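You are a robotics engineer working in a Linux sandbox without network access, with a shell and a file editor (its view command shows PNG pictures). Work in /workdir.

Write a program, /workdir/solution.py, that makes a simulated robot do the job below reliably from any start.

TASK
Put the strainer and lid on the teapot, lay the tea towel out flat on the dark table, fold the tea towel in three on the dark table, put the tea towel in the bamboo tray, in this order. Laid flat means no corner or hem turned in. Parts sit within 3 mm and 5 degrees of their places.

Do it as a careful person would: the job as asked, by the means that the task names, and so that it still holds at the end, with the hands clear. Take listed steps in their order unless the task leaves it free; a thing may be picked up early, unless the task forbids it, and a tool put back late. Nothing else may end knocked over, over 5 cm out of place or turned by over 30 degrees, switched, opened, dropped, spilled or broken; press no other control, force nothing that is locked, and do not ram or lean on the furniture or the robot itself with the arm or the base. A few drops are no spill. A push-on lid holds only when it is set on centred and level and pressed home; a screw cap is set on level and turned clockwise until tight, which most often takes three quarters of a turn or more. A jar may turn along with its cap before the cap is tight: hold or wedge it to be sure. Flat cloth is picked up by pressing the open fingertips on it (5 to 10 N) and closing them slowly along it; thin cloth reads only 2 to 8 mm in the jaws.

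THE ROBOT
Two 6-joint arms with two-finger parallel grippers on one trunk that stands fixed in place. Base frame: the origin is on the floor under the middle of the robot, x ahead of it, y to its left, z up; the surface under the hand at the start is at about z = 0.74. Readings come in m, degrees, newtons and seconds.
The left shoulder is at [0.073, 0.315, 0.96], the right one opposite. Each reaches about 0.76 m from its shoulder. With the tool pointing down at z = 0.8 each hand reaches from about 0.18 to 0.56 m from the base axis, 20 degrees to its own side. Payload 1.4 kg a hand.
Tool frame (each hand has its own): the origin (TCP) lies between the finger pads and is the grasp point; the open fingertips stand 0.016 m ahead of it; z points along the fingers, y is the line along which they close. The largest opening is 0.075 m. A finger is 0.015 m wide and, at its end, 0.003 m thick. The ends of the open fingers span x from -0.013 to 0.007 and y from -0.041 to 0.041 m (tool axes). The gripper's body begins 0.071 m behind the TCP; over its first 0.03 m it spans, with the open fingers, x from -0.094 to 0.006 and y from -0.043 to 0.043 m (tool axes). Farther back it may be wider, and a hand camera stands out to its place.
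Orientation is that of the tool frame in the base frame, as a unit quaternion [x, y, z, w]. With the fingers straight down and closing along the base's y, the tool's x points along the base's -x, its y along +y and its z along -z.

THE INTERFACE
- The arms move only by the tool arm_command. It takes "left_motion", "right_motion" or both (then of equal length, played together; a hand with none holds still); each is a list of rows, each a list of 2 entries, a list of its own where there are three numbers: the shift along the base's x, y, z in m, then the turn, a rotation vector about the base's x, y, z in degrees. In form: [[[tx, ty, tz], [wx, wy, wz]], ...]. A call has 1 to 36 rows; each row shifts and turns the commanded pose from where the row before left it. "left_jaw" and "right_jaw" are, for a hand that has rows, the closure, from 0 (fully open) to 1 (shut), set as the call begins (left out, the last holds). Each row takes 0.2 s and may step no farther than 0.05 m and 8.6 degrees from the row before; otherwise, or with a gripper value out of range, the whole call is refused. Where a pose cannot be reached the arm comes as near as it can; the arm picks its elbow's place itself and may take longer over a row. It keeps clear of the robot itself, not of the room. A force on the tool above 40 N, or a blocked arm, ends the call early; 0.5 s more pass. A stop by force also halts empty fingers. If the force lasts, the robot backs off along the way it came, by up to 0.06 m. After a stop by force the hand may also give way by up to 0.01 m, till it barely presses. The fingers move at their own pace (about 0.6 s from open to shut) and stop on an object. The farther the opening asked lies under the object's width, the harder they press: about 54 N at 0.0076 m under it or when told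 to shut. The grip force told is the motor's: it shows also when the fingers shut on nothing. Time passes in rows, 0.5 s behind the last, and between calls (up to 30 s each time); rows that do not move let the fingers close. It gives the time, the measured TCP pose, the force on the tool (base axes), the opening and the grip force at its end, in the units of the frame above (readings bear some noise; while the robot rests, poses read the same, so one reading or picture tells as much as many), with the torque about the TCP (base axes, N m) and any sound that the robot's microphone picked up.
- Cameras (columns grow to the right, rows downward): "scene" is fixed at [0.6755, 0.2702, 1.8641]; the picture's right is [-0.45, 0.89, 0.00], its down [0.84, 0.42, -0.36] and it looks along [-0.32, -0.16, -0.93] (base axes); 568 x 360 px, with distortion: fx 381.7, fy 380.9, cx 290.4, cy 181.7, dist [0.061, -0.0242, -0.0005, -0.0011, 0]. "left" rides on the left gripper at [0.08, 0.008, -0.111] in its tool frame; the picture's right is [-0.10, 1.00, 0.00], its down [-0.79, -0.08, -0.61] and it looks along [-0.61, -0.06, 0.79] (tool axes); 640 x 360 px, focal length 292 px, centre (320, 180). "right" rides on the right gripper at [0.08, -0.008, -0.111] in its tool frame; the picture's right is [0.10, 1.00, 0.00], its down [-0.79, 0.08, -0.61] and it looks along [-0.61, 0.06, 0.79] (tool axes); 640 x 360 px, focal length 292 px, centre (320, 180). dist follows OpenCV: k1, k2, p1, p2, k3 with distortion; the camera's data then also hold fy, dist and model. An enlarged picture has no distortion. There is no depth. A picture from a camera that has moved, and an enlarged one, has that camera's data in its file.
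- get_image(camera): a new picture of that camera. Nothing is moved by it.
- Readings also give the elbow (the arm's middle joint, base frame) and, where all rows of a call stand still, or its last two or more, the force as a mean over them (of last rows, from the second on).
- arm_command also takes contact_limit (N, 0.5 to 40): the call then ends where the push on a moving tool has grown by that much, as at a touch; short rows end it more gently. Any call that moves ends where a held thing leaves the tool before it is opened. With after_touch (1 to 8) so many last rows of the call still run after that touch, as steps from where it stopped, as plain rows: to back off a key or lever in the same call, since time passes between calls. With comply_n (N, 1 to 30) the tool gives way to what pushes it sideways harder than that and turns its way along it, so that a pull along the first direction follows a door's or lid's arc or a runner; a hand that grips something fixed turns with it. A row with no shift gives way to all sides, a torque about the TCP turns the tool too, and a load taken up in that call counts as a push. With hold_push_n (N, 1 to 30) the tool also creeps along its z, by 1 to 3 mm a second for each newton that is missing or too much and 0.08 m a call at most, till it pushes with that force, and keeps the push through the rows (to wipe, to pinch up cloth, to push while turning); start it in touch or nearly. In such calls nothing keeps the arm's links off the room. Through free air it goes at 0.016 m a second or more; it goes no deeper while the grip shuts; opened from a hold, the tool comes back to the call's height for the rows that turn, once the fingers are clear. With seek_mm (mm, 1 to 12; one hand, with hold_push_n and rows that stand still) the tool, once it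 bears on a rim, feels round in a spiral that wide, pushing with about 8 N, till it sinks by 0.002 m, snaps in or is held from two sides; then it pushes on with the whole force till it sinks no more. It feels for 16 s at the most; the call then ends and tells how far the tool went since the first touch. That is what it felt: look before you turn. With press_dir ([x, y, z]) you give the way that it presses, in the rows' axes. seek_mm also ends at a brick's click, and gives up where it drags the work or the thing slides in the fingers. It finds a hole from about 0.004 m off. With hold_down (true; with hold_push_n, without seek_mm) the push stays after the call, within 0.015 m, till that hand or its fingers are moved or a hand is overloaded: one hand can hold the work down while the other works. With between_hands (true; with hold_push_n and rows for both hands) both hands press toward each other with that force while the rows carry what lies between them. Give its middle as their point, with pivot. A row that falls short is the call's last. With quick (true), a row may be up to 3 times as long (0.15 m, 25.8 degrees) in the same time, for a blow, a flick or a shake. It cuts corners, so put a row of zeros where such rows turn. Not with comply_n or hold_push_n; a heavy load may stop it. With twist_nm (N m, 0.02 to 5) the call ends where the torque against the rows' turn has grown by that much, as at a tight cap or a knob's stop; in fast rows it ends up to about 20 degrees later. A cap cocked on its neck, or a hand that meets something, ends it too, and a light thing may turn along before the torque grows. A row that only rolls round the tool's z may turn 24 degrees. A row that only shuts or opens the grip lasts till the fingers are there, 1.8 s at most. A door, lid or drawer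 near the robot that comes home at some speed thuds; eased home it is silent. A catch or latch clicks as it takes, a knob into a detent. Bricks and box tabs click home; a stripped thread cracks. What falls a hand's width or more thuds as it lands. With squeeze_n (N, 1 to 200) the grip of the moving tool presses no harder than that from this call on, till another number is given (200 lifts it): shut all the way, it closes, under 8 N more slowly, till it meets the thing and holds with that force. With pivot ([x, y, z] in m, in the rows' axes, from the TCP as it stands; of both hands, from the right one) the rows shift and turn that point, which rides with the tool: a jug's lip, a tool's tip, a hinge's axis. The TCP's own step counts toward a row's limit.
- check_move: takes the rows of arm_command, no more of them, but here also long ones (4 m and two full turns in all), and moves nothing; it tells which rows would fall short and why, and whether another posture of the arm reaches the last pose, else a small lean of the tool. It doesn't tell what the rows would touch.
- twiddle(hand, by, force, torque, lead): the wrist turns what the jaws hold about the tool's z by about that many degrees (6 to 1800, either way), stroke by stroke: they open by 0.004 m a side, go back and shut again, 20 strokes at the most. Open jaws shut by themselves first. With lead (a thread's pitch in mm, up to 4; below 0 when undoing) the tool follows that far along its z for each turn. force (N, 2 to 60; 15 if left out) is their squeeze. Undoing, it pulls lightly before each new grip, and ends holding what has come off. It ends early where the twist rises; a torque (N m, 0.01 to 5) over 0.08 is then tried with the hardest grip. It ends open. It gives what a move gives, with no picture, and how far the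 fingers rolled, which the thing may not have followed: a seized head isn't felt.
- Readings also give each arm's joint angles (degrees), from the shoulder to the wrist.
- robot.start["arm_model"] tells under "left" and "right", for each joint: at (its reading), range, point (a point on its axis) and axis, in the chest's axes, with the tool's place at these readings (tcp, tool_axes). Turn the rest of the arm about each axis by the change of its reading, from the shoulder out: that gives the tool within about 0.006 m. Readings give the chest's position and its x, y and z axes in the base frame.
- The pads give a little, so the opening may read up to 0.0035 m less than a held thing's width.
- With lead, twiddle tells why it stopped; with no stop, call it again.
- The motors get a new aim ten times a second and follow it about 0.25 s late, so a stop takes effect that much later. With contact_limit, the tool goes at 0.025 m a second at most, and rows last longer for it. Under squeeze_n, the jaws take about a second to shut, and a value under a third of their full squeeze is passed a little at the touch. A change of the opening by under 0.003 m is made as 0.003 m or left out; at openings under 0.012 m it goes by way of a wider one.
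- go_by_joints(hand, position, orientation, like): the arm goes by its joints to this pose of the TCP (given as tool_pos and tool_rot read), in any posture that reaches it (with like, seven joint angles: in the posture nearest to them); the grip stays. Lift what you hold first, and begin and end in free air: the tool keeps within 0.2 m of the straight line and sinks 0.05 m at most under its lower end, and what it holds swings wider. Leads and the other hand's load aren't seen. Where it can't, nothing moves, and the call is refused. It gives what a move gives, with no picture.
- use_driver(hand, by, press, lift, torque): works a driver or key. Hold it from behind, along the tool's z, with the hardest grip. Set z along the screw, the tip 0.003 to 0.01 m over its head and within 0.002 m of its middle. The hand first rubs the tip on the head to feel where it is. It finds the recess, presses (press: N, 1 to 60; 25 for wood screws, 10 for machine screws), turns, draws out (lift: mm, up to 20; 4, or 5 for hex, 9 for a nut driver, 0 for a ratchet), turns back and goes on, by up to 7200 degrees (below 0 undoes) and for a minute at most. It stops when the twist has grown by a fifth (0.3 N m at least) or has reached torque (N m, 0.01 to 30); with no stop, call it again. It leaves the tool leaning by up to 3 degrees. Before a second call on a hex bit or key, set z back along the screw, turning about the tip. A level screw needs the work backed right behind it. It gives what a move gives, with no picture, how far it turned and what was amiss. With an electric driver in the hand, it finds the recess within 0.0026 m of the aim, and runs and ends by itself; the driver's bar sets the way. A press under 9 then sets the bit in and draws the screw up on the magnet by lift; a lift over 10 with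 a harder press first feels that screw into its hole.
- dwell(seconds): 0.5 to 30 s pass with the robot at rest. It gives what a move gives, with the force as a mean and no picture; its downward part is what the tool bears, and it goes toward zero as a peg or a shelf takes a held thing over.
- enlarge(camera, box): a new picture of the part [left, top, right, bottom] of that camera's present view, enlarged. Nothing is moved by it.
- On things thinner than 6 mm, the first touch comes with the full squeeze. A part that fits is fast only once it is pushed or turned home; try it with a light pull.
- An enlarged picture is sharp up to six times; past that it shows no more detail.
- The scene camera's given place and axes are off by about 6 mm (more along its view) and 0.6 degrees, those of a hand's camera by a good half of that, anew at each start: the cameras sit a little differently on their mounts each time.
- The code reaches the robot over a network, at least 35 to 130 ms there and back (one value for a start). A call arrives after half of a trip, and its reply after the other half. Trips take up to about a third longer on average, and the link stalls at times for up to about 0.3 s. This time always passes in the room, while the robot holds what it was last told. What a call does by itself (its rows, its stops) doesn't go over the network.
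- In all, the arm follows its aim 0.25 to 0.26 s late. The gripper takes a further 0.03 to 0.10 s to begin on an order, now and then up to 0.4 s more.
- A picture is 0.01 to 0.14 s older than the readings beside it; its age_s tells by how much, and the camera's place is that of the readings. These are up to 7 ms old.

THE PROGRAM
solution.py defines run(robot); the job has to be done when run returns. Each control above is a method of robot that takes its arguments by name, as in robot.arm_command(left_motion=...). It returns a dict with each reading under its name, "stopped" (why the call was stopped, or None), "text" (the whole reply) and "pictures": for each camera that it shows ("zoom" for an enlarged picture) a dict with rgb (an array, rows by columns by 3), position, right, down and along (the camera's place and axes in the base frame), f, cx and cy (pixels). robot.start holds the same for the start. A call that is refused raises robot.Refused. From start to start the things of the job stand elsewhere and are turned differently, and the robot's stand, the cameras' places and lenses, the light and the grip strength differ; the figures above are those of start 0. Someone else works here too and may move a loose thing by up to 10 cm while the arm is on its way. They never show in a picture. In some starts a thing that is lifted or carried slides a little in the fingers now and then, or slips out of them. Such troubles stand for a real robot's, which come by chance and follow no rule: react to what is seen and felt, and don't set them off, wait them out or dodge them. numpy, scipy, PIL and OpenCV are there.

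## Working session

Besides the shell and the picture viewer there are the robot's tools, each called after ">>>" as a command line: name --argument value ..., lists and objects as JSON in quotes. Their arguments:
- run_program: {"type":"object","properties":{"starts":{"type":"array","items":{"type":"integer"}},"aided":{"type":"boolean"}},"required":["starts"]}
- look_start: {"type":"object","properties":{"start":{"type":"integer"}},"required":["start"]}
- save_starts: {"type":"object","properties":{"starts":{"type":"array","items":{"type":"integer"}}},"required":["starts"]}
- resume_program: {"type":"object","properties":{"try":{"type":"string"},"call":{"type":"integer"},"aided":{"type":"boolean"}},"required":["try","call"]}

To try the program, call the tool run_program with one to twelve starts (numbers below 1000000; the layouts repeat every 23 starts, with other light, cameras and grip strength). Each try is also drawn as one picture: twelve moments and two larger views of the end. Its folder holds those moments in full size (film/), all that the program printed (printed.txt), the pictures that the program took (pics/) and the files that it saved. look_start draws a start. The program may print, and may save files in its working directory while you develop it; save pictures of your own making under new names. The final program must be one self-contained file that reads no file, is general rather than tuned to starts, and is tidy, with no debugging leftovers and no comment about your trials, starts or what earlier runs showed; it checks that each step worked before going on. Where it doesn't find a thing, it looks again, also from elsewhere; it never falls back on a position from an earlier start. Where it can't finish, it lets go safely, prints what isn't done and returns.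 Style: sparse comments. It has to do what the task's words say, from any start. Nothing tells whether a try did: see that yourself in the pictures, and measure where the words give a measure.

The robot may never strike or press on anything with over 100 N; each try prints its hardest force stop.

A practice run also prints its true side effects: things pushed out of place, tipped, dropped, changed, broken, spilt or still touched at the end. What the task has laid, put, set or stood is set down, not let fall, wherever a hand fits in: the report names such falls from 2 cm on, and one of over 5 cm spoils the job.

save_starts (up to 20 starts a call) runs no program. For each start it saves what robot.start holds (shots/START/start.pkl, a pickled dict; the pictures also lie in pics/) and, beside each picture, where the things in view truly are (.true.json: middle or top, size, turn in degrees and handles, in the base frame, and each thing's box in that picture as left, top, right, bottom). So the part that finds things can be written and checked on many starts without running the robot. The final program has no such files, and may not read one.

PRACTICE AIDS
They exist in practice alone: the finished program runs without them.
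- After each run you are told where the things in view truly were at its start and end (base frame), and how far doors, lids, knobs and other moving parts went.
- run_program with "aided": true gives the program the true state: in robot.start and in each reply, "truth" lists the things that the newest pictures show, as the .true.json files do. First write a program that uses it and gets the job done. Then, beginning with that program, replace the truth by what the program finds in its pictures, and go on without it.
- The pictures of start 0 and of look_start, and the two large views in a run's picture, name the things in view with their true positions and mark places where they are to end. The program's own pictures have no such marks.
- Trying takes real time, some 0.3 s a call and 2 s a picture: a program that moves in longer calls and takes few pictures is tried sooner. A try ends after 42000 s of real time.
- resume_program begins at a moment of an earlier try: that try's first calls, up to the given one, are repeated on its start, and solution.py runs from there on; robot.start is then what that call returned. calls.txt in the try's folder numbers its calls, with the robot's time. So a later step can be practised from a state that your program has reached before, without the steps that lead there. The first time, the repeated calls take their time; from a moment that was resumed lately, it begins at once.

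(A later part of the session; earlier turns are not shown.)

```bash
cd /workdir; cat src/e_round.py src/f_teapot.py
```

```text
Fit = collections.namedtuple("Fit", "share middle axis")


class Round:
    """A round thing, known by its circular edges and the outline of its wall.

    Each edge has a radius and a height in mm, and shows when a face of the first slope is turned to the camera and one
    of the second slope is turned away. The wall has a radius and two heights.
    """

    def __init__(self, *edges, wall=None):
        self.edges, self.wall = np.array(edges) * [0.001, 0.001, 1, 1], wall and np.array(wall) / 1000

    @staticmethod
    def frame(axis):
        a = unit(np.cross(axis, [0.6, 0.8, 0.01]))
        return np.array([a, np.cross(axis, a)])

    def lowest(self, axis):
        """How far the thing reaches below its middle."""
        return (self.edges[:, 0] * norm(axis[:2]) - self.edges[:, 1] * axis[2]).max()

    def marks(self, eye, axis, count):
        """Points on the edges, the tangents there, and which of them show."""
        out = heading(np.arange(count) * 360 / count) @ self.frame(axis)
        radius, height, *slopes = self.edges.T[..., None, None]
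        points = out * radius + axis * height
        front, back = (dot(out * np.sin(s) + axis * np.cos(s), unit(eye - points)) for s in np.radians(slopes))
        marks = points.reshape(-1, 3), np.tile(np.cross(axis, out), (len(points), 1)), ((front > 0.04) & (back < 0)).ravel()
        if self.wall is None or abs(unit(eye) @ axis) > 0.85:
            return marks
        rays = eye - axis * (eye @ axis)
        sine = self.wall[0] / norm(rays)
        points = np.array([self.wall[0] * (side * np.cross(axis, unit(rays)) * np.sqrt(1 - sine ** 2) + unit(rays) * sine) + axis * height
                           for side in (1, -1) for height in np.linspace(*self.wall[1:], count // 4)])
        return [np.concatenate(pair) for pair in zip(marks, (points, 0 * points + axis, np.ones(len(points), bool)))]

    def cover(self, view, fit):
        """The pixels that the thing hides."""
        points, along, _ = self.marks(view.pos - fit.middle, fit.axis, 90)
        hull = cv2.convexHull(view.pixel(fit.middle + points + 0.001 * np.cross(along, fit.axis)).round().astype(np.int32))
        return cv2.fillConvexPoly(np.zeros(view.rgb.shape[:2], np.uint8), hull, 1) > 0

    def trace(self, view, middle, axis, count=180):
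        """The marks that face the camera: offsets from the middle, pixels and normals."""
        points, along, facing = self.marks(view.pos - middle, axis, count)
        px = view.pixel(middle + points[facing])
        return points[facing], px, unit(left_of(view.pixel(middle + points[facing] + 0.001 * along[facing]) - px))

    @staticmethod
    def slopes(view, sigma):
        """The gradients of brightness and colour, as complex numbers, relative to the brightness round about."""
        r, g, b = blur(view.rgb, sigma).transpose(2, 0, 1)
        rises = [np.dot([1j, 1], np.stack(np.gradient(c), -2)) for c in (g, 2 * (r - b), 3 * g - 1.5 * (r + b))]
        return np.array(rises) * sigma / (blur(g, 8) + 8)

    def search(self, view, guesses, reach, rise, shown):
        """A few poses near the guessed ones where many edges of the picture run along the marks."""
        slopes = self.slopes(view, max(1.2, 0.0005 * view.f[0] / norm(guesses[0][0] - view.pos)))
        edges = np.pad((slopes ** 2).sum(0) / ((abs(slopes) ** 2).sum(0) + 0.04 ** 2) * shown, 1)
        span = np.arange(-reach, reach + 1e-4, 0.001)
        shifts = np.array(list(itertools.product(span, span, np.arange(-rise, rise + 1e-4, 0.001))))
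        fits = []
        for middle, axis in guesses:
            points, _, normal = self.trace(view, middle, axis, 48)
            px = np.clip(view.pixel(middle + points + shifts[:, None]) + 1.5, 0, np.array(edges.shape[::-1]) - 1).astype(int)
            score = (edges[px[..., 1], px[..., 0]] @ (normal @ [1, -1j]) ** 2).real / np.sqrt(len(points) + 1)
            for _ in range(max(1, 4 // len(guesses))):
                best = shifts[score.argmax()]
                fits.append(Fit(score.max(), middle + best, axis))
                score[norm(shifts - best) < 0.0025] = -1
        return sorted(fits, key=lambda fit: -fit.share)[:8]

    def refine(self, view, slopes, shown, start, axis, height, play):
        """Fits the marks to the nearest edges; the share is that of the marks which were met."""
        scale, frame = view.f[0] / norm(start - view.pos), self.frame(axis)
        steps = np.linspace(-2, 2, 41)

        def read(image, px):
            return ndimage.map_coordinates(image, [px[..., 1], px[..., 0]], order=1)

        def gaps(v):
            px = view.pixel(start + v[:3] / 1000 + points @ turn(v[3:] @ frame).T)
            return dot(px - found, normal)[used] / max(scale * 0.0002, 0.5)

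        def residual(v):
            gap = gaps(v)
            return np.r_[gap / (1 + gap ** 2) ** 0.35, (start[2] + v[2] / 1000 - height) / 0.003, v[3:] / play]

        v = np.zeros(5)
        for width in [0.0016, 0.0012] * (play > 5) + [0.0008, 0.0006, 0.0004, 0.0003]:
            tilt = turn(v[3:] @ frame)
            points, px, normal = self.trace(view, start + v[:3] / 1000, tilt @ axis)
            points, visible = points @ tilt, read(shown, px) > 0.99
            line = px[:, None] + normal[:, None] * steps[:, None] * max(width * scale, 1)
            rise = norm(np.stack([(read(s, line) * (normal @ [1, -1j])[:, None]).real for s in slopes], -1))
            peak = np.pad((rise[:, 1:-1] > rise[:, :-2]) & (rise[:, 1:-1] >= rise[:, 2:]), ((0, 0), (1, 1)))
            worth = peak * np.sqrt(rise) * (rise > 0.012) * np.exp(-steps ** 2 / 2)
            found, used = line[np.arange(len(px)), worth.argmax(1)], visible & worth.any(1)
            v = optimize.least_squares(residual, v, max_nfev=15).x
        return Fit(np.exp(-gaps(v) ** 2 / 2).sum() / max(visible.sum(), 55), start + v[:3] / 1000, turn(v[3:] @ frame) @ axis)

    def find(self, view, middle, axis=UP, reach=0.008, play=0.4, hidden=False, least=0.38):
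        """The best fit near a guess, whose axis may be off by about play degrees; None if the thing isn't there."""
        shown = np.pad(np.ones(np.array(view.rgb.shape[:2]) - 6), 3) * np.logical_not(hidden)
        slopes = self.slopes(view, 1.2)
        starts = [middle] + [fit.middle for fit in self.search(view, [(middle, axis)], reach, 0.005, shown)]
        fit = max((self.refine(view, slopes, shown, start, axis, middle[2], play) for start in starts), key=lambda f: f.share)
        return fit if fit.share > least else None

    def poses(self, view, guesses, reach, rise=0.0):
        """Fits near any of many guessed poses (middle, axis), the best first."""
        shown = np.pad(np.ones(np.array(view.rgb.shape[:2]) - 6), 3)
        slopes = self.slopes(view, 1.2)
        fits = [self.refine(view, slopes, shown, middle, axis, middle[2], 6)
                for _, middle, axis in self.search(view, guesses, reach, rise, shown)]
        return sorted(fits, key=lambda fit: -fit.share)


def band(radius, top, bottom):
    """The edges of a short cylinder, seen from any side."""
    return (radius, top, 0, 180), (radius, top, 90, 0), (radius, bottom, 90, 180), (radius, bottom, 90, 0)


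SIDE_EDGES = (41.5, -16.2, 38, 51), (48.1, -24.4, 49, 80), (51.7, -45.3, 78, 100)
FLANGE_EDGES = (29, 0, 0, 180), (22.6, 0, 0, 180), (21.4, -1.2, -45, 180), (29, -10, 92, 180)
BELLY = Round(*SIDE_EDGES)
POT = Round(*SIDE_EDGES, (27.5, 0, 0, 180), (26, -1.3, -45, 180))
FLANGE = Round(*FLANGE_EDGES)
STRAINER = Round(*FLANGE_EDGES, (24.2, -57.2, 102, 180))
LID = Round((29, 0, 0, 180), (29, -4, 92, 180))
FALLEN_STRAINER = Round(*band(29, 0, -10), (22.6, 0, 0, 180), (24, -58, 98, 180), (22.5, -60, 180, 0), wall=(24.4, -18, -55))
FALLEN_LID = Round(*band(29, 0, -4), (29, -4, 180, 90))


# The heights: of a part's first edge over the table and over its seat's, of that over the pot's, and of the fingertips over the part's.
Part = collections.namedtuple("Part", "name shape top seat standing seated base grip depth width fallen rests")


class Teapot:
    """Puts the strainer and the lid on the teapot with the left hand."""

    PARTS = (Part("strainer", STRAINER, FLANGE, POT, 0.06, 0.01, 0, -0.008, 0.05, 0.057, FALLEN_STRAINER, (84.5, 180)),
             Part("lid", LID, LID, FLANGE, 0.0115, 0.004, 0.01, 0.0105, 0.0075, 0.017, FALLEN_LID, (138,)))
    HAND = "left"
    SQUARE = np.array([[1, 1, 0], [1, -1, 0], [-1, 1, 0], [-1, -1, 0]])

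    def __init__(self, rig, room, planner):
        self.rig, self.room, self.planner = rig, room, planner
        self.held, self.inside, self.placed = None, None, set()

    def survey(self, attempt=0):
        self.planner.park(way=attempt)
        self.room.survey(self.rig.look("scene"))

    def look(self, middle, pot=None, size=0.042):
        points = [middle + size * self.SQUARE] + ([] if pot is None else [pot - 0.03 * UP + 0.048 * self.SQUARE])
        return self.rig.close_up(self.HAND, np.concatenate(points))

    def home(self, part):
        return at(self.room.pot, self.room.POT_TOP + part.base + part.seated)

    def locate(self, part, attempt):
        """Looks for a part on the table and on the pot, however it lies."""
        room, fits = self.room, []
        room.loose.add(part.name)
        self.survey(attempt)
        spots = room.suspects[part.name]
        for spot in spots + [room.pot] * all(norm(p - room.pot) > 0.04 for p in spots):
            seen = at(spot, TABLE + part.standing)
            view = self.rig.close_up("scene", seen + 0.07 * self.SQUARE)
            if norm(spot - room.pot) < 0.04:
                axes = [tilted(tilt, yaw) for tilt in range(12, 61, 12) for yaw in range(0, 360, 20)]
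                level = [(self.home(part), UP)] + [(self.home(part) + at(0.02 * heading(a), part.depth), UP) for a in range(0, 360, 60)]
                askew = [(self.home(part) + (part.depth - 0.005) * axis, axis) for axis in axes]
                found = sorted((fit for guesses in (level, askew) for fit in part.fallen.poses(view, guesses, 0.02, 0.003)),
                               key=lambda fit: -fit.share - 0.05 * (fit.axis[2] > 0.99))
            else:
                axes = [tilted(tilt, yaw) for tilt in part.rests for yaw in range(0, 360 if tilt < 180 else 1, 12)]
                guesses = [(UP, part.standing)] + [(axis, part.fallen.lowest(axis)) for axis in axes]
                guesses = [(view.point(view.pixel(seen), TABLE + z - part.depth / 2 * axis[2]) + part.depth / 2 * axis, axis)
                           for axis, z in guesses]
                found = part.fallen.poses(view, guesses, 0.02)
            green = Colours(view.rgb).green
            fits += [fit for fit in found if (green[part.fallen.cover(view, fit)].mean() > 0.4) == (part.name == "lid")][:1]
            if fits and fits[-1].share > 0.45:
                break
        if not any(fit.share > 0.25 for fit in fits):
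            raise Mishap
        return max(fits, key=lambda fit: fit.share)

    def grip_pose(self, part, middle, rot):
        """The tool's place with the fingertips' lowest corner at the part's grip height."""
        return middle + (part.grip + 0.007 * abs(rot[2, 0])) * UP + 0.004 * rot[:, 2] * [1, 1, 0] - TIP * rot[:, 2]

    def costs(self, tip, rise, rots):
        (q, low), (_, high) = (self.planner.strain(self.HAND, tip + z * UP, rots) for z in (0, rise))
        return low + high + (q[..., 5] / 200) ** 2

    def turns(self, part, here, there, leans=(0, 10, 20, 30, 38)):
        """The hand's turns for taking a part and for setting it down, at one lean; and their cost."""
        rots = np.array([[tool(yaw, lean) for yaw in range(-180, 180, 5)] for lean in leans])
        first, last = self.costs(here + part.grip * UP, 0.05, rots), self.costs(there + part.grip * UP, part.depth + 0.02, rots)
        total = first.min(1) + last.min(1) + (np.array(leans) / 60) ** 2
        k = total.argmin()
        return rots[k, first[k].argmin()], rots[k, last[k].argmin()], total[k]

    def nudge(self, pos, rot):
        """Moves the command by what the hand lacks of a pose."""
        here, turned = self.rig.pose(self.HAND)
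        n = int(max(norm(pos - here) / 0.02, norm(turn_of(rot @ turned.T)) / 5)) + 1
        return self.rig.send({self.HAND: [((pos - here) / n, turn_of(rot @ turned.T) / n)] * n})

    def holds(self, width):
        return abs(self.rig.width(self.HAND) - width) < 0.005 and self.HAND not in self.rig.slipped

    def let_go(self):
        self.held = None
        self.rig.jaws({self.HAND: max(0, 1 - (self.rig.width(self.HAND) + 0.025) / 0.075)}, rows=2)
        self.rig.settle([self.HAND])
        self.rig.shift({self.HAND: 0.04 * UP})

    def hover(self, pos, rot):
        if not self.planner.travel({self.HAND: (pos + TIP * rot[:, 2] + 0.045 * UP, rot)}, jaws={self.HAND: 0}):
            raise Mishap
        self.rig.sight(self.HAND)

    def grip(self, part, fit, width):
        self.rig.jaws({self.HAND: 1}, rows=3, squeeze_n=30)
        if not self.holds(width):
            self.let_go()
            raise Mishap
        self.rig.settle([self.HAND])
        self.room.lift(part.name)
        self.held = part
        self.note(fit)

    def note(self, fit):
        """Keeps the place and the axis of the held part in the tool's frame."""
        pos, rot = self.rig.pose(self.HAND)
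        self.inside = fit._replace(middle=(fit.middle - pos) @ rot, axis=fit.axis @ rot)

    def take(self, part, fit, rot):
        """Grips a nearly upright part that was seen near a pose."""
        shape = part.top if 0 < fit.middle[2] - Room.POT_TOP < part.depth else part.shape
        self.hover(self.grip_pose(part, fit.middle, rot), rot)
        for reach in (0.016, 0.006, 0.004, 0.004):
            fit = shape.find(self.look(fit.middle), fit.middle, fit.axis, reach, 2 if shape is part.shape else 6, least=0.5)
            if not fit:
                self.rig.shift({self.HAND: 0.04 * UP})
                raise Mishap
            if norm(self.grip_pose(part, fit.middle, rot) - self.rig.pos(self.HAND)) < 0.0018:
                break
            self.nudge(self.grip_pose(part, fit.middle, rot), rot)
        self.grip(part, fit, part.width)

    def align(self, part, shapes, seat, height, slack):
        """Brings the held part level to a height over a seat, by sight; returns both middles, or None."""
        rig, hand = self.rig, self.HAND
        for k in range(10):
            if not self.holds(part.width):
                raise Mishap
            pos, rot = rig.pose(hand)
            _, middle, axis = self.inside
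            view = self.look(pos + rot @ middle, seat)
            pos, rot = rig.pose(hand)
            tries = (shapes[0].find(view, pos + rot @ middle, rot @ turn([0, tilt, 0]) @ axis, play=4, least=least)
                     for least in (0.6, 0.45) for tilt in (0, 7, -7, 15, -15))
            held = next(filter(None, tries), None)
            found = held and shapes[1].find(view, seat, reach=0.006 if k else 0.014, hidden=shapes[0].cover(view, held))
            if not found or rig.reading(hand)[0][2] - rig.aim[hand][0][2] > 0.02:
                return None
            self.note(held)
            seat, level = found.middle, np.degrees(np.cross(held.axis, UP))
            miss = seat + height * UP - held.middle
            if norm(miss[:2]) < slack + 0.00012 * k and abs(miss[2]) < 0.003 and norm(level) < 1.5:
                return held.middle, seat
            if self.nudge(seat + height * UP + turn(level) @ (pos - held.middle), turn(level) @ rot) and norm(level) > 8:
                raise Mishap
        return None

    def lower(self, pos, rot):
        """Lowers the hand to a pose; False if it stops short."""
        for _ in range(2):
            if self.nudge(pos, rot) or (short := self.rig.pos(self.HAND)[2] - pos[2]) > 0.014:
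                return False
            if short < 0.005:
                return True
        return False

    def insert(self, part, middle, seat):
        """Lowers an aligned part into its seat and centres it on the pot; returns the middle of the pot's mouth, or None."""
        pos, rot = self.rig.pose(self.HAND)
        home = pos + seat + part.seated * UP - middle
        stops = [part.depth - 0.012, 0.01] if part.seat is POT else [0.002]
        if not all(self.lower(home + height * UP, rot) for height in stops):
            return None
        centred = self.align(part, (part.top, BELLY), seat - part.base * UP, part.base + part.seated + 0.0015, 0.0007)
        return centred and centred[1:]

    def set_down(self, spot, rot):
        """Carries the held part to a place on the table and lets go."""
        rig, hand = self.rig, self.HAND
        tip = spot + rot @ (TIP * UP - self.inside.middle)
        rig.shift({hand: 0.05 * UP})
        self.planner.travel({hand: (tip + 0.025 * UP, rot)})
        rig.move({hand: [(tip - TIP * rot[:, 2] - 0.004 * UP, rot)]}, step=0.008)
        self.let_go()

    def free_spots(self, part, middle):
        """Free places near a part, each with the cost of bringing it home from there."""
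        self.room.lift(part.name)
        spots = [at(middle[:2] + r * heading(a), TABLE + part.standing) for r in (0.06, 0.11, 0.17) for a in range(0, 360, 45)]
        return [(self.turns(part, p, self.home(part))[2] + norm(p - middle), p) for p in spots if self.room.free(p) > 0.045]

    def put_down(self):
        """Sets a part that is still held down on a free place."""
        part, self.held = self.held, None
        if part and self.rig.width(self.HAND) > 0.005 and self.HAND not in self.rig.slipped:
            tip = self.rig.tip(self.HAND)
            spot = min(self.free_spots(part, tip), key=lambda spot: spot[0], default=(0, at(tip, TABLE + part.standing)))[1]
            rot = self.turns(part, spot, self.home(part))[0]
            self.set_down(spot, turn(np.degrees(np.cross(rot @ self.inside.axis, UP))) @ rot)

    def move_aside(self, part, fit, cost):
        """Moves a part to a free place from which it is easier to bring home, if there is one."""
        plans = [(self.turns(part, fit.middle, p, (-30, -20, -10, 0, 20)), onward, p) for onward, p in self.free_spots(part, fit.middle)]
        plans = [(turns[2] + onward, turns, p) for turns, onward, p in plans if turns[2] + onward < cost - 1]
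        if not plans:
            return None
        _, (first, last, _), spot = min(plans, key=lambda plan: plan[0])
        self.take(part, fit, first)
        self.set_down(spot, last)
        return fit._replace(middle=spot)

    def swing(self, part, fit, spots):
        """For a fallen part: the tool's place and turn for a grip on its rim, a place for it, and the turn that rights it."""
        leans, yaws = np.arange(-45, 56, 5), np.arange(-180, 180, 10)
        lasts = np.array([[tool(yaw, lean) for yaw in yaws] for lean in leans])
        tilt = min(np.degrees(np.arccos(fit.axis[2])), 84)
        rim = fit.middle - part.seated / 2 * fit.axis
        rim[2] = max(rim[2], TABLE + 0.016)
        height = part.standing - 0.01 if fit.axis[2] > -0.3 else 0.024
        ends = np.array([onward + self.costs(at(p, TABLE + height), 0.03, lasts) for onward, p in spots])
        # Where no good swing is to be had, the part is only moved to lie across the arm, at an easy distance.
        outs = np.array([p[:2] for _, p in spots]) - self.rig.arms[self.HAND].base
        awkward = 4 * (unit(outs) @ heading(yaws).T) ** 2 + over(abs(outs[:, :1] - 0.33), 0.03, 0.06)
        plans, upright = [], (leans / 60) ** 2
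        for sign in (1, -1):
            firsts = np.array([tool(bearing(sign * fit.axis), lean) for lean in leans])
            swung = sign * (leans - leans[:, None])[:, None, :, None]
            total = ((self.costs(rim - 0.005 * UP, 0.05, firsts) + upright)[:, None, None, None] + ends + upright[:, None]
                     + np.minimum(((tilt - swung) / 10) ** 2, 6 + (swung / 5) ** 2 + awkward[:, None]))
            i, k, j, yaw = np.unravel_index(total.argmin(), total.shape)
            plans.append((total.min(), rim + firsts[i] @ [0.003, 0, 0.007 - TIP], firsts[i], spots[k][1], lasts[j, yaw]))
        cost, *plan = min(plans, key=lambda plan: plan[0])
        if cost > 60:
            raise Mishap
        return plan

    def set_upright(self, part, fit):
        """Takes a fallen part by its rim, swings it toward upright and sets it down."""
        spots = sorted(self.free_spots(part, fit.middle), key=lambda spot: spot[0])[:12]
        if not spots:
            raise Mishap
        for reach in (0.016, 0.005):
            self.hover(*self.swing(part, fit, spots)[:2])
            view = self.look(fit.middle - part.depth / 2 * fit.axis, size=0.05)
            tilts = np.array(list(itertools.product((-9, 0, 9), repeat=2))) @ Round.frame(fit.axis)
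            fit = part.fallen.poses(view, [(fit.middle, turn(tilt) @ fit.axis) for tilt in tilts], reach, 0.005)[0]
            if fit.share < 0.3:
                raise Mishap
        pos, first, spot, last = self.swing(part, fit, spots)
        self.rig.move({self.HAND: [(pos + 0.045 * UP, first), (pos, first)]}, step=0.015)
        self.nudge(pos, first)
        self.grip(part, fit, 0.057)
        axis = last @ self.inside.axis
        self.set_down(at(spot, TABLE + max(part.fallen.lowest(axis), part.standing * axis[2])), last)

    def check(self, part, mouth):
        """How a part lies on the pot, and how far from its place; no pose if it isn't there."""
        home = mouth + (part.base + part.seated) * UP
        view = self.look(home, mouth)
        top = part.top.find(view, home, play=4)
        pot = top and BELLY.find(view, mouth, hidden=part.top.cover(view, top))
        if not pot:
            return top, np.inf
        self.room.pot = pot.middle[:2]
        miss = top.middle - pot.middle - (home - mouth)
        return top, max(norm(miss[:2]), abs(miss[2]), 0.04 * norm(top.axis[:2]))

    def put_on(self, part, fit):
        """Takes a part to the teapot; returns how it lies then, if that is known, and how far from its place."""
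        rig, hand, room = self.rig, self.HAND, self.room
        first, last, cost = self.turns(part, fit.middle, self.home(part))
        if cost > 2 and fit.middle[2] < room.POT_TOP and (aside := self.move_aside(part, fit, cost)):
            return aside, np.inf
        self.take(part, fit, first)
        height = part.seated + part.depth + 0.01
        for attempt in range(3):
            seat = at(room.pot, room.POT_TOP + part.base)
            tip = seat + height * UP + last @ (TIP * UP - self.inside.middle)
            way = [at(rig.tip(hand), tip[2] + 0.012), tip + 0.012 * UP, tip + 0.002 * UP]
            self.planner.follow({hand: way}, {hand: last}, exact=True, step=0.035)
            if not self.holds(part.width):
                raise Mishap
            rig.settle([hand])
            rig.sight(hand)
            aligned = self.align(part, (part.shape, part.seat), seat, height, 0.001)
            mouth = aligned and self.insert(part, *aligned)
            if mouth:
                self.let_go()
                return self.check(part, *mouth)
            rig.move({hand: [(at(rig.pos(hand), tip[2] + 0.02), last)]}, step=0.02)
            if not aligned:
                self.survey(attempt)
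                last = turn([0, 0, bearing(room.pot - rig.arms[hand].base) - bearing(seat[:2] - rig.arms[hand].base)]) @ last
        raise Mishap

    def place(self, part):
        """Works until a part sits in its place."""
        room, seated, looks = self.room, 0, itertools.count()
        fit = Fit(1, at(room.parts[part.name], TABLE + part.standing), UP) if part.name in room.parts else None
        for attempt in range(12):
            try:
                fit = fit or self.locate(part, next(looks) // 2)
                if fit.axis[2] < 0.97:
                    fit = self.set_upright(part, fit)
                    continue
                fit, miss = self.put_on(part, fit)
            except Mishap:
                self.put_down()
                fit, miss = None, np.inf
            if miss < 0.0018 + 0.0004 * min(seated, 2):
                room.pot_top = self.home(part)[2] + 0.024 * (part.shape is LID)
                self.placed.add(part.name)
                return
            seated += miss < np.inf
        raise Failure(f"the {part.name} could not be seated")

    def close(self):
        """Puts on whichever parts are not on yet, and lifts the limit on the grip."""
        self.planner.park([OTHER[self.HAND]])
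        for part in self.PARTS:
            if part.name not in self.placed:
                self.place(part)
        self.rig.jaws({self.HAND: 0}, squeeze_n=200)

    def still_closed(self):
        lid = self.PARTS[-1]
        for attempt in range(3):
            with contextlib.suppress(Mishap):
                fit = self.locate(lid, attempt)
                if norm(fit.middle[:2] - self.room.pot) < 0.015 and fit.axis[2] > 0.97:
                    return True
        self.placed.discard(lid.name)
        return False
```

```bash
cd /workdir; cat src/e_shape.py; sed -n 1,250p src/f_towel.py
```

```text
Corner = collections.namedtuple("Corner", "tip inward trust flat")


class Shape:
    """The towel as seen from above: its outline, and the corners that stick out."""

    PERIOD, STRIPE = 0.0424, 0.0175

    def __init__(self, view, grid):
        self.grid = grid
        points = grid.points(TABLE + 0.003)
        colours = Colours(view.rgb, 0.6)
        blue = view.sample(morph(colours.blue, cv2.MORPH_OPEN, 1).astype(np.float32), points) > 0.5
        near = cv2.distanceTransform((~blue).astype(np.uint8), cv2.DIST_L2, 5) * grid.cell < 0.017
        pale = view.sample(white_or_blue(colours).astype(np.float32), points) > 0.5
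        parts = blobs(morph(morph(near & pale, cv2.MORPH_OPEN, 1), cv2.MORPH_CLOSE, 2))
        self.mask = ndimage.binary_fill_holes(parts[0]) if parts else np.zeros(grid.shape, bool)
        self.area = self.mask.sum() * grid.cell ** 2
        if not parts:
            return
        warm = view.sample(colours.warm, points)
        white, dark = np.percentile(warm[self.mask], [88, 6])
        self.dye = np.clip((white - warm) / (white - dark), 0, 1).astype(np.float32)
        contour = cv2.findContours(self.mask.astype(np.uint8), cv2.RETR_EXTERNAL, cv2.CHAIN_APPROX_NONE)[0][0]
        self.outline = grid.place(contour[:, 0, ::-1])
        self.hull = self.outline[cv2.convexHull(self.outline.astype(np.float32), returnPoints=False)[:, 0]]
        self.cells = grid.place(np.argwhere(self.mask))
        self.middle = self.cells.mean(0)

    def about(self, point, radius):
        return self.cells[norm(self.cells - point) < radius]

    def weave(self, t):
        return np.clip(0.5 + (self.STRIPE / 2 - abs(t % self.PERIOD - self.PERIOD / 2)) / 0.004, 0, 1) / 2

    def likeness(self, tip, inward):
        """How well a free corner of the woven pattern fits near a tip (0 to 1), with its place and bisector."""
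        ab = Grid([-0.0051, -0.0051], [0.035, 0.035], 0.0026).points()[..., :2].reshape(-1, 2) + 0.0012
        inside = ab.min(1) > 0
        dye = self.weave(ab).sum(1)
        weight = np.exp(-norm(ab) / 0.02)
        cover = blur(self.mask, 0.7)

        def misfit(v):
            hems = heading(v[..., 2:4]) * v[..., 4:6, None]
            p = v[..., None, :2] / 1000 + ab @ hems
            seen = self.grid.read(cover, p)
            wrong = np.where(inside, seen * (2 * (self.grid.read(self.dye, p) - dye)) ** 2 + (1 - seen) ** 2, seen ** 2)
            warp = ((v[..., 3] - v[..., 2] - 90) / 130) ** 2 + 0.5 * ((v[..., 4:6] - 1) ** 2).sum(-1)
            return np.minimum(wrong, 1) @ weight / weight.sum() + warp

        best = np.r_[tip * 1000, bearing(inward) - 45, bearing(inward) + 45, 1, 1]
        spread = np.array([3, 3, 18, 18, 0.08, 0.08])
        draw = np.random.default_rng(0)
        for _ in range(9):
            trials = best + draw.normal(size=(150, 6)) * spread
            elite = trials[np.argsort(misfit(trials))[:12]]
            best, spread = elite.mean(0), 0.5 * elite.std(0) + 0.45 * spread
        return 1 - float(misfit(best)), best[:2] / 1000, heading(best[2:4].mean())

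    def share(self, radius):
        """For each point of the outline, the part of a disc about it that is cloth."""
        kernel = disc(int(radius / self.grid.cell)).astype(np.float32)
        return self.grid.read(cv2.filter2D(self.mask.astype(np.float32), -1, kernel / kernel.sum()), self.outline)

    def corners(self):
        """Points that stick out, each with the way into the cloth and the chance that it is a true corner."""
        wide, close = self.share(0.016), self.share(0.006)
        found = []
        for k in np.argsort(wide):
            tip = self.outline[k]
            around = norm(self.outline - tip) < 0.008
            if wide[k] > 0.43 or wide[k] > wide[around].min() or any(norm(tip - c.tip) < 0.016 for c in found):
                continue
            inward = unit(self.about(tip, 0.03).mean(0) - tip)
            like, place, bisector = self.likeness(tip, inward)
            like -= 0.6 * max(0, close[around].min() - 0.36)
            white = 1 - np.clip(2 * self.grid.read(self.dye, self.about(tip, 0.008)).mean(), 0, 1)
            narrow = np.clip((0.3 - len(self.about(tip, 0.04)) * self.grid.cell ** 2 / (np.pi * 0.04 ** 2)) / 0.15, 0, 1)
            trust = max(np.clip((like - 0.78) / 0.18, 0, 1), 0.1 + (0.2 + 0.45 * white) * narrow)
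            found.append(Corner(place, bisector, trust, True) if like > 0.9 else Corner(tip, inward, trust, False))
        return found

    def hemmed(self, a, b):
        """Whether one straight hem runs between two corners, of which at least one lies flat."""
        gaps = norm(np.linspace(a.tip, b.tip, 20)[:, None] - self.outline[::2]).min(1)
        along = unit(b.tip - a.tip)
        square = all(abs(abs(c.inward @ along) - 0.7) < 0.2 for c in (a, b) if c.flat)
        return (a.flat or b.flat) and square and gaps.max() < 0.015

    def behind(self, left, right):
        """How far each cell lies on the robot's side of the line between two hands' corners."""
        return (self.cells - left.tip) @ left_of(unit(left.tip - right.tip))

    def on_top(self, a, b):
        """For cloth folded from corner to corner: whether the weave on top runs with the hem between two corners."""
        a, b = sorted((a, b), key=lambda c: c.flat)
        along = unit(b.tip - a.tip)
        probe = a.tip + 0.2 * along + 0.17 * left_of(along) * np.sign(left_of(along) @ (self.middle - a.tip))
        inside = (norm(self.grid.points()[..., :2] - probe) < 0.04) & morph(self.mask, cv2.MORPH_ERODE, 4)
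        slope = np.tensordot([1, 1j], np.gradient(blur(self.dye, 1.5)), 1)[inside] / complex(*along)
        return abs(np.angle((slope ** 4 / (abs(slope) ** 2 + 1e-9)).sum(), deg=True)) < 42

    def top_side(self, a, b):
        """For cloth folded between two corners, seen from the fold: 1 if the upper short hem is on the left, -1 on the right, else 0."""
        if norm(a.tip - b.tip) < 0.44 or not 0.058 < self.area < 0.095:
            return 0
        left = left_of(self.middle - (a.tip + b.tip) / 2)
        votes = [np.sign(left @ (c.tip - self.middle)) * (1 if self.on_top(c._replace(flat=False), peak) else -1)
                 for peak in self.corners() for c in (a, b)
                 if peak.flat and 0.245 < norm(peak.tip - c.tip) < 0.32 and self.hemmed(c._replace(flat=False), peak)]
        return int(np.sign(sum(votes)))

    def extreme(self, direction):
        return self.hull[np.argmax(self.hull @ direction)]

    def ends(self, axis):
        """The left and the right corner at the end to which the axis points."""
        return {h: self.extreme(axis + SIDE[h] * left_of(axis) * np.sign(axis[0])) for h in HANDS}

    def box_corners(self):
        axis = self.box()[1]
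        ways = [unit(a * axis + b * left_of(axis)) for a in (1, -1) for b in (1, -1)]
        return [Corner(self.extreme(way), -way, 0.6, False) for way in ways]

    def faults(self):
        """For cloth that lies nearly flat, the corners that are turned in; None if it is far from flat."""
        _, _, length, width = self.box()
        if self.area < 0.112 or not (0.395 < length < 0.445 and 0.28 < width < 0.325):
            return None
        good = [c.tip for c in self.corners() if c.flat]
        faults = [c for c in self.box_corners() if not any(norm(c.tip - tip) < 0.01 for tip in good)]
        return faults if faults or self.area > 0.96 * cv2.contourArea(self.hull.astype(np.float32)) else None

    def box(self):
        """The tightest rectangle round the cloth: middle, long axis, length and width."""
        middle, size, angle = cv2.minAreaRect(self.hull.astype(np.float32))
        axis = heading(angle if size[0] > size[1] else angle + 90)
        return np.array(middle), axis * np.sign(axis[0]), max(size), min(size)


class Towel:
    """Spreads, folds and stows the towel."""

    STEPS = "lay the tea towel out flat", "fold the tea towel in three", "put the tea towel in the tray"
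    HOVER = TABLE + 0.12
    RUN = 0.44
    THIRD = 0.133
    # Ways to pinch: how far in, the angle between the fingers' line and the way in, and the closure to begin with.
    FLAT = (0.015, 90, 0.5), (0.017, 65, 0.5), (0.014, 45, 0.5), (0.017, 90, 0.3)
    BUNCHED = (0.015, 90, 0.5), (0.027, 90, 0.4), (0.012, 0, 0.5), (0.02, 60, 0.3)

    def __init__(self, rig, room, planner):
        self.rig, self.room, self.planner = rig, room, planner
        self.grips, self.corners, self.missed, self.done = {}, {}, [], []
        self.stage, self.scoops, self.hung, self.luck = 0, 0, np.zeros(2), np.random.default_rng(1)

    def find(self):
        """The towel as it lies, with the hands out of the way; it looks again with them elsewhere."""
        for way in range(3):
            self.planner.park(way=way)
            if shape := self.look():
                return shape
        raise Failure("the tea towel is not to be seen")

    def look(self):
        whole = self.rig.look("scene")
        if not self.grips:
            self.room.survey(whole)
        grid = Grid([0.05, -0.9], [0.95, 0.9], 0.004)
        blue = whole.sample(Colours(whole.rgb, 0.6).blue.astype(np.float32), grid.points()) > 0.5
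        parts = blobs(morph(morph(blue, cv2.MORPH_CLOSE, 5), cv2.MORPH_OPEN, 2), 200)
        if not parts:
            return None
        cells = grid.place(np.argwhere(morph(parts[0], cv2.MORPH_DILATE, 10)))
        view = self.rig.close_up("scene", np.c_[cells, np.full(len(cells), TABLE)])
        shape = Shape(view, Grid(cells.min(0), cells.max(0), 0.001))
        return shape if shape.area > 0.005 else None

    def ways(self, pick, hand):
        """Ways for a hand to pinch its corner: a place, the line along which the fingers close, and their closure."""
        c = pick[hand]
        side = np.sign(left_of(c.inward) @ (pick[OTHER[hand]].tip - c.tip)) if len(pick) == 2 else 1
        return [(c.tip + inset * c.inward, heading(bearing(c.inward) + side * angle), closure)
                for inset, angle, closure in (self.FLAT if c.flat else self.BUNCHED)]

    def press(self, spots, rots):
        """Sets open fingertips on the cloth and leans on them; returns the hands that got there."""
        rig = self.rig

        def pose(h, z):
            floor = TABLE + 0.006 * (self.room.off_tray(spots[h][0]) < 0)
            return at(spots[h][0], floor + z) - TIP * rots[h][:, 2], rots[h]

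        def pressed(h):
            pos, rot = pose(h, -0.006)
            return pos - rig.arms[h].give(pos, rot, 6 * UP), rot

        rig.move({h: [pose(h, 0.022)] for h in spots}, step=0.04, jaws={h: spot[2] for h, spot in spots.items()})
        rig.settle(spots)
        hands = [h for h in spots if norm(rig.tip(h)[:2] - spots[h][0]) < 0.015]
        if hands and rig.move({h: [pose(h, 0), pressed(h)] for h in hands}, step=0.008) and len(hands) == 2:
            for h in hands:
                rig.move({h: [pressed(h)]}, step=0.008)
        return hands

    def pinch(self, pick):
        """Pinches the cloth up at each hand's corner, trying its ways in turn; lets go if one hand has no luck."""
        rig, spots, down = self.rig, {}, False
        self.corners, rounds = pick, list(zip(*(self.ways(pick, h) for h in pick)))
        for tries in rounds:
            hands = [h for h in pick if h not in self.grips]
            spots.update({h: way for h, way in zip(pick, tries) if h in hands})
            rots, cost = self.planner.grips(spots)
            if cost > 12:
                continue
            if down:
                rig.move({h: [(rig.pos(h) + 0.015 * UP, rig.rot(h))] for h in hands}, step=0.04)
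            elif self.planner.travel({h: (at(spots[h][0], self.HOVER), rots[h]) for h in hands}, jaws={h: spots[h][2] for h in hands}):
                for h in hands:
                    rig.sight(h)
            else:
                break
            down = True
            if hands := self.press({h: spots[h] for h in hands}, rots):
                rig.jaws(dict.fromkeys(hands, 1), rows=2)
            least = 0.0008 if tries is rounds[-1] else 0.00135
            self.grips.update({h: rots[h] for h in hands if rig.width(h) >= least and rig.squeeze(h) > 4.5})
            if len(self.grips) == len(pick):
                self.missed = []
                return True
        self.missed += [c.tip for h, c in pick.items() if h not in self.grips]
        if down:
            self.grips = rots
            self.release()
        return False

    def holds(self):
        return not self.rig.slipped & set(self.grips)

    def release(self):
        hands, self.grips = list(self.grips), {}
        self.rig.jaws(dict.fromkeys(hands, 0.3))
        self.rig.settle(hands)
        self.rig.shift({h: 0.02 * UP - 0.035 * self.rig.rot(h)[:, 2] for h in hands}, step=0.025)

    def carry(self, tips, ends, **options):
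        """Takes the held cloth along a path, going on after a stop unless it has slipped."""
        for _ in range(3):
            stopped = self.planner.follow(tips, ends, **options)
            if not self.holds():
                raise Mishap
            gaps = np.max([norm(np.array(points) - self.rig.tip(h)) for h, points in tips.items()], 0)
            if not stopped or gaps[-1] < 0.02:
                return
            tips = {h: points[min(gaps.argmin() + 1, len(points) - 1):] for h, points in tips.items()}
        if gaps[-1] > 0.05:
            raise Mishap

    def put_down(self):
        """Lays down whatever is still held: where it was taken if it is hardly lifted, trailed out if it hangs from one hand."""
        rig = self.rig
        lost = [h for h in self.grips if h in rig.slipped]
        if lost:
            rig.jaws(dict.fromkeys(lost, 0.3))
        self.grips = {h: rot for h, rot in self.grips.items() if h not in lost}
        low = all(rig.tip(h)[2] < TABLE + 0.14 for h in self.grips)
        if lost and not low:
            self.planner.park(lost)
            with contextlib.suppress(Mishap):
                self.trail_out(*self.grips)
        if self.grips and low:
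            self.planner.follow({h: [at(rig.tip(h), TABLE + 0.025)] for h in self.grips}, self.grips, step=0.03)
        elif self.grips and self.holds():
            spots = self.plot(list(self.grips), 0.2 * (len(self.grips) - 1), 0.2, 0.2, 0.1, range(-90, 91, 30))[0]
            self.planner.follow({h: [at(p, max(rig.tip(h)[2], TABLE + 0.1)), at(p, TABLE + 0.02)] for h, p in spots.items()}, self.grips)
        if self.grips:
            self.release()

    def stretch(self):
        """Draws the hands apart until the cloth is taut, eases off, and returns its span."""
        rig = self.rig
        rig.settle()
        while self.holds():
            line = rig.tip("left") - rig.tip("right")
            lag = (rig.aim["left"][0] - rig.aim["right"][0] - rig.reading("left")[0] + rig.reading("right")[0]) @ unit(line)
            if lag > 0.026:
                by = unit(line) * (lag - 0.004) / 2
                rig.shift({"left": -by, "right": by})
                rig.settle()
            elif norm(line) < 0.42:
                if not rig.shift({h: SIDE[h] * 0.018 * unit(line) for h in HANDS}):
                    continue
            else:
                rig.slipped |= {h for h in HANDS if rig.width(h) < 0.0005}
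            if self.holds():
                return norm(rig.tip("left") - rig.tip("right"))
        raise Mishap

    def reach(self, hand, spot, most=0.52):
        radius = norm(spot - self.rig.arms[hand].base)
        return (over(radius, most, 0.06) + over(radius, most - 0.2, 0.5) + over(-radius, -0.25, 0.06)
                + over(-spot[..., 0], -0.275, 0.025))

    def access(self, hand, spot, most=0.52):
        """The cost of pinching or letting go at a place; far out the hand leans, and needs room behind it."""
        room, out = self.room, spot - self.rig.arms[hand].base
        behind = spot - unit(out) * np.interp(norm(out), [0.42, 0.56], [0, 0.12])[..., None]
        crowding = over(-room.off_things(spot), -0.07, 0.04) + np.minimum(over(-room.off_things(behind), -0.05, 0.022), 1.5)
        return (self.reach(hand, spot, most) + crowding
                + over(-abs(room.off_tray(spot)), -0.03, 0.025) + over(-room.on_table(spot), -0.02, 0.012))

    def strain(self, pick):
        """The cost of the hands' turns for a pick, in the easier of two ways."""
        return min(self.planner.grips({h: self.ways(pick, h)[k] for h in pick})[1] + k for k in (0, 2))

    def plot(self, hands, span, run, width, border, angles, extra=None, judge=None, taper=0.0, most=0.52):
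        """The best place to lay hanging cloth: the hands' last places, and the way in which it trails."""
        room = self.room
        x, y, angle = np.meshgrid(room.near + np.arange(0.025, 0.56, 0.015), np.arange(-0.6, 0.61, 0.015), list(angles))
        middle, trail = np.c_[x.ravel(), y.ravel()], heading(angle.ravel())
        across = left_of(trail) * np.sign(trail[:, :1])
        spots = {h: middle + SIDE[h] * span / 2 * across for h in hands}
        cost = sum(self.access(h, p, most) + self.reach(h, p + trail * run, 0.7) for h, p in spots.items())
        for spot, radius, _ in room.solids():
            a, b = dot(spot - middle, trail), dot(spot - middle, across)
            gap = np.hypot(np.maximum(abs(a - run / 2) - run / 2, 0), np.maximum(abs(b) - width / 2, 0)) - radius
            cost = cost + over(-gap, -0.04, 0.025)
        keep = np.argsort(cost)[:8000]
        spots, trail = {h: p[keep] for h, p in spots.items()}, trail[keep]
        cover = [(a * run, b * (width - 2 * a * taper)) for a in np.linspace(0, 1, 9) for b in np.linspace(-0.5, 0.5, 5)]
        cloth = middle[keep, None] + np.array(cover) @ np.stack([trail, across[keep]], 1)
        cost = cost[keep] + over(-room.on_table(cloth).min(1), -border, 0.015) + (extra(spots, trail, room.off_tray(cloth)) if extra else 0)
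        least = np.inf
        for k in np.argsort(cost)[np.arange(24) ** 2 // 2]:
            place = {h: p[k] for h, p in spots.items()}, trail[k]
            if cost[k] < least and (total := cost[k] + (judge(*place) if judge else 0)) < least:
                least, best = total, place
        self.cost = least
        return best

    def flat_plot(self, span):
        """The place for laying the towel flat, away from the robot, by a short hem."""
        def extra(spots, trail, tray):
            return ((1 + trail[:, 0]) / 0.04 + over(-tray.min(1), -0.035, 0.02)
                    + sum(self.reach(h, p + self.RUN * trail) + 0.5 * self.access(h, p + 0.39 * trail) for h, p in spots.items()))

        def judge(spots, trail):
            return self.headroom(spots, trail)[0] + self.fit(spots, trail, self.RUN, 0.425)

        return self.plot(HANDS, span, 0.4, 0.3, 0.025, range(156, 205, 4), extra, judge, most=0.7)

    def fit(self, spots, trail, along, height):
        """The cost of holding a short hem at a point over the trail."""
        tips = {h: at(p + along * trail, TABLE + height) for h, p in spots.items()}
        return sum(self.planner.choices(h, tips[h], tool(bearing(-trail) + SIDE[h] * 45, 20), tips[OTHER[h]])[2].min() for h in HANDS)

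    def headroom(self, spots, trail):
        """The cost of letting go of a short hem at the far places, and the lowest height at which the hands fit in."""
        return min((self.fit(spots, trail, 0, z) + 70 * (z - 0.04), z) for z in (0.04, 0.055, 0.07))

    def interim_plot(self, span, run, start, border, angles, hems, taper=0.0):
        """A place where short hems, given by their ends along and to the left of the trail, are easy to take next."""
        def picks(spots, trail, hem):
            middle = (spots["left"] + spots["right"]) / 2
            a, b = (middle + p * trail + q * left_of(trail) for p, q in hem)
            along = unit(b - a)
            square = left_of(along) * np.sign(dot(left_of(along), middle + trail * run / 2 - a))[..., None]
            return [{h: Corner(a, unit(square + along), 1, True), OTHER[h]: Corner(b, unit(square - along), 1, True)} for h in HANDS]

        def burden(pick):
            return sum(self.access(h, c.tip) + over(-self.planner.off_arm(h, c.tip, pick[OTHER[h]].tip), -0.23, 0.03)
                       for h, c in pick.items())

        def extra(spots, trail, tray):
            costs = [np.min([burden(pick) for pick in picks(spots, trail, hem)], 0) for hem in hems]
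            far = sum(over(norm(p + start * trail - self.rig.arms[h].base), 0.72, 0.02) for h, p in spots.items())
            return np.min(costs, 0) + 0.5 * np.minimum(np.max(costs, 0), 6) + (tray < 0).mean(1) + far

        def judge(spots, trail):
            return self.strain(min((pick for hem in hems for pick in picks(spots, trail, hem)), key=burden))

        return self.plot(HANDS, span, run, span + 0.03, border, angles, extra, judge, taper)

    def turned(self, inward):
        """The hands' turns that keep each pinch as it was made when the way into the cloth changes."""
        return {h: turn([0, 0, bearing(inward[h]) - bearing(self.corners[h].inward)]) @ rot for h, rot in self.grips.items()}

    def pitched(self, way, lean):
```

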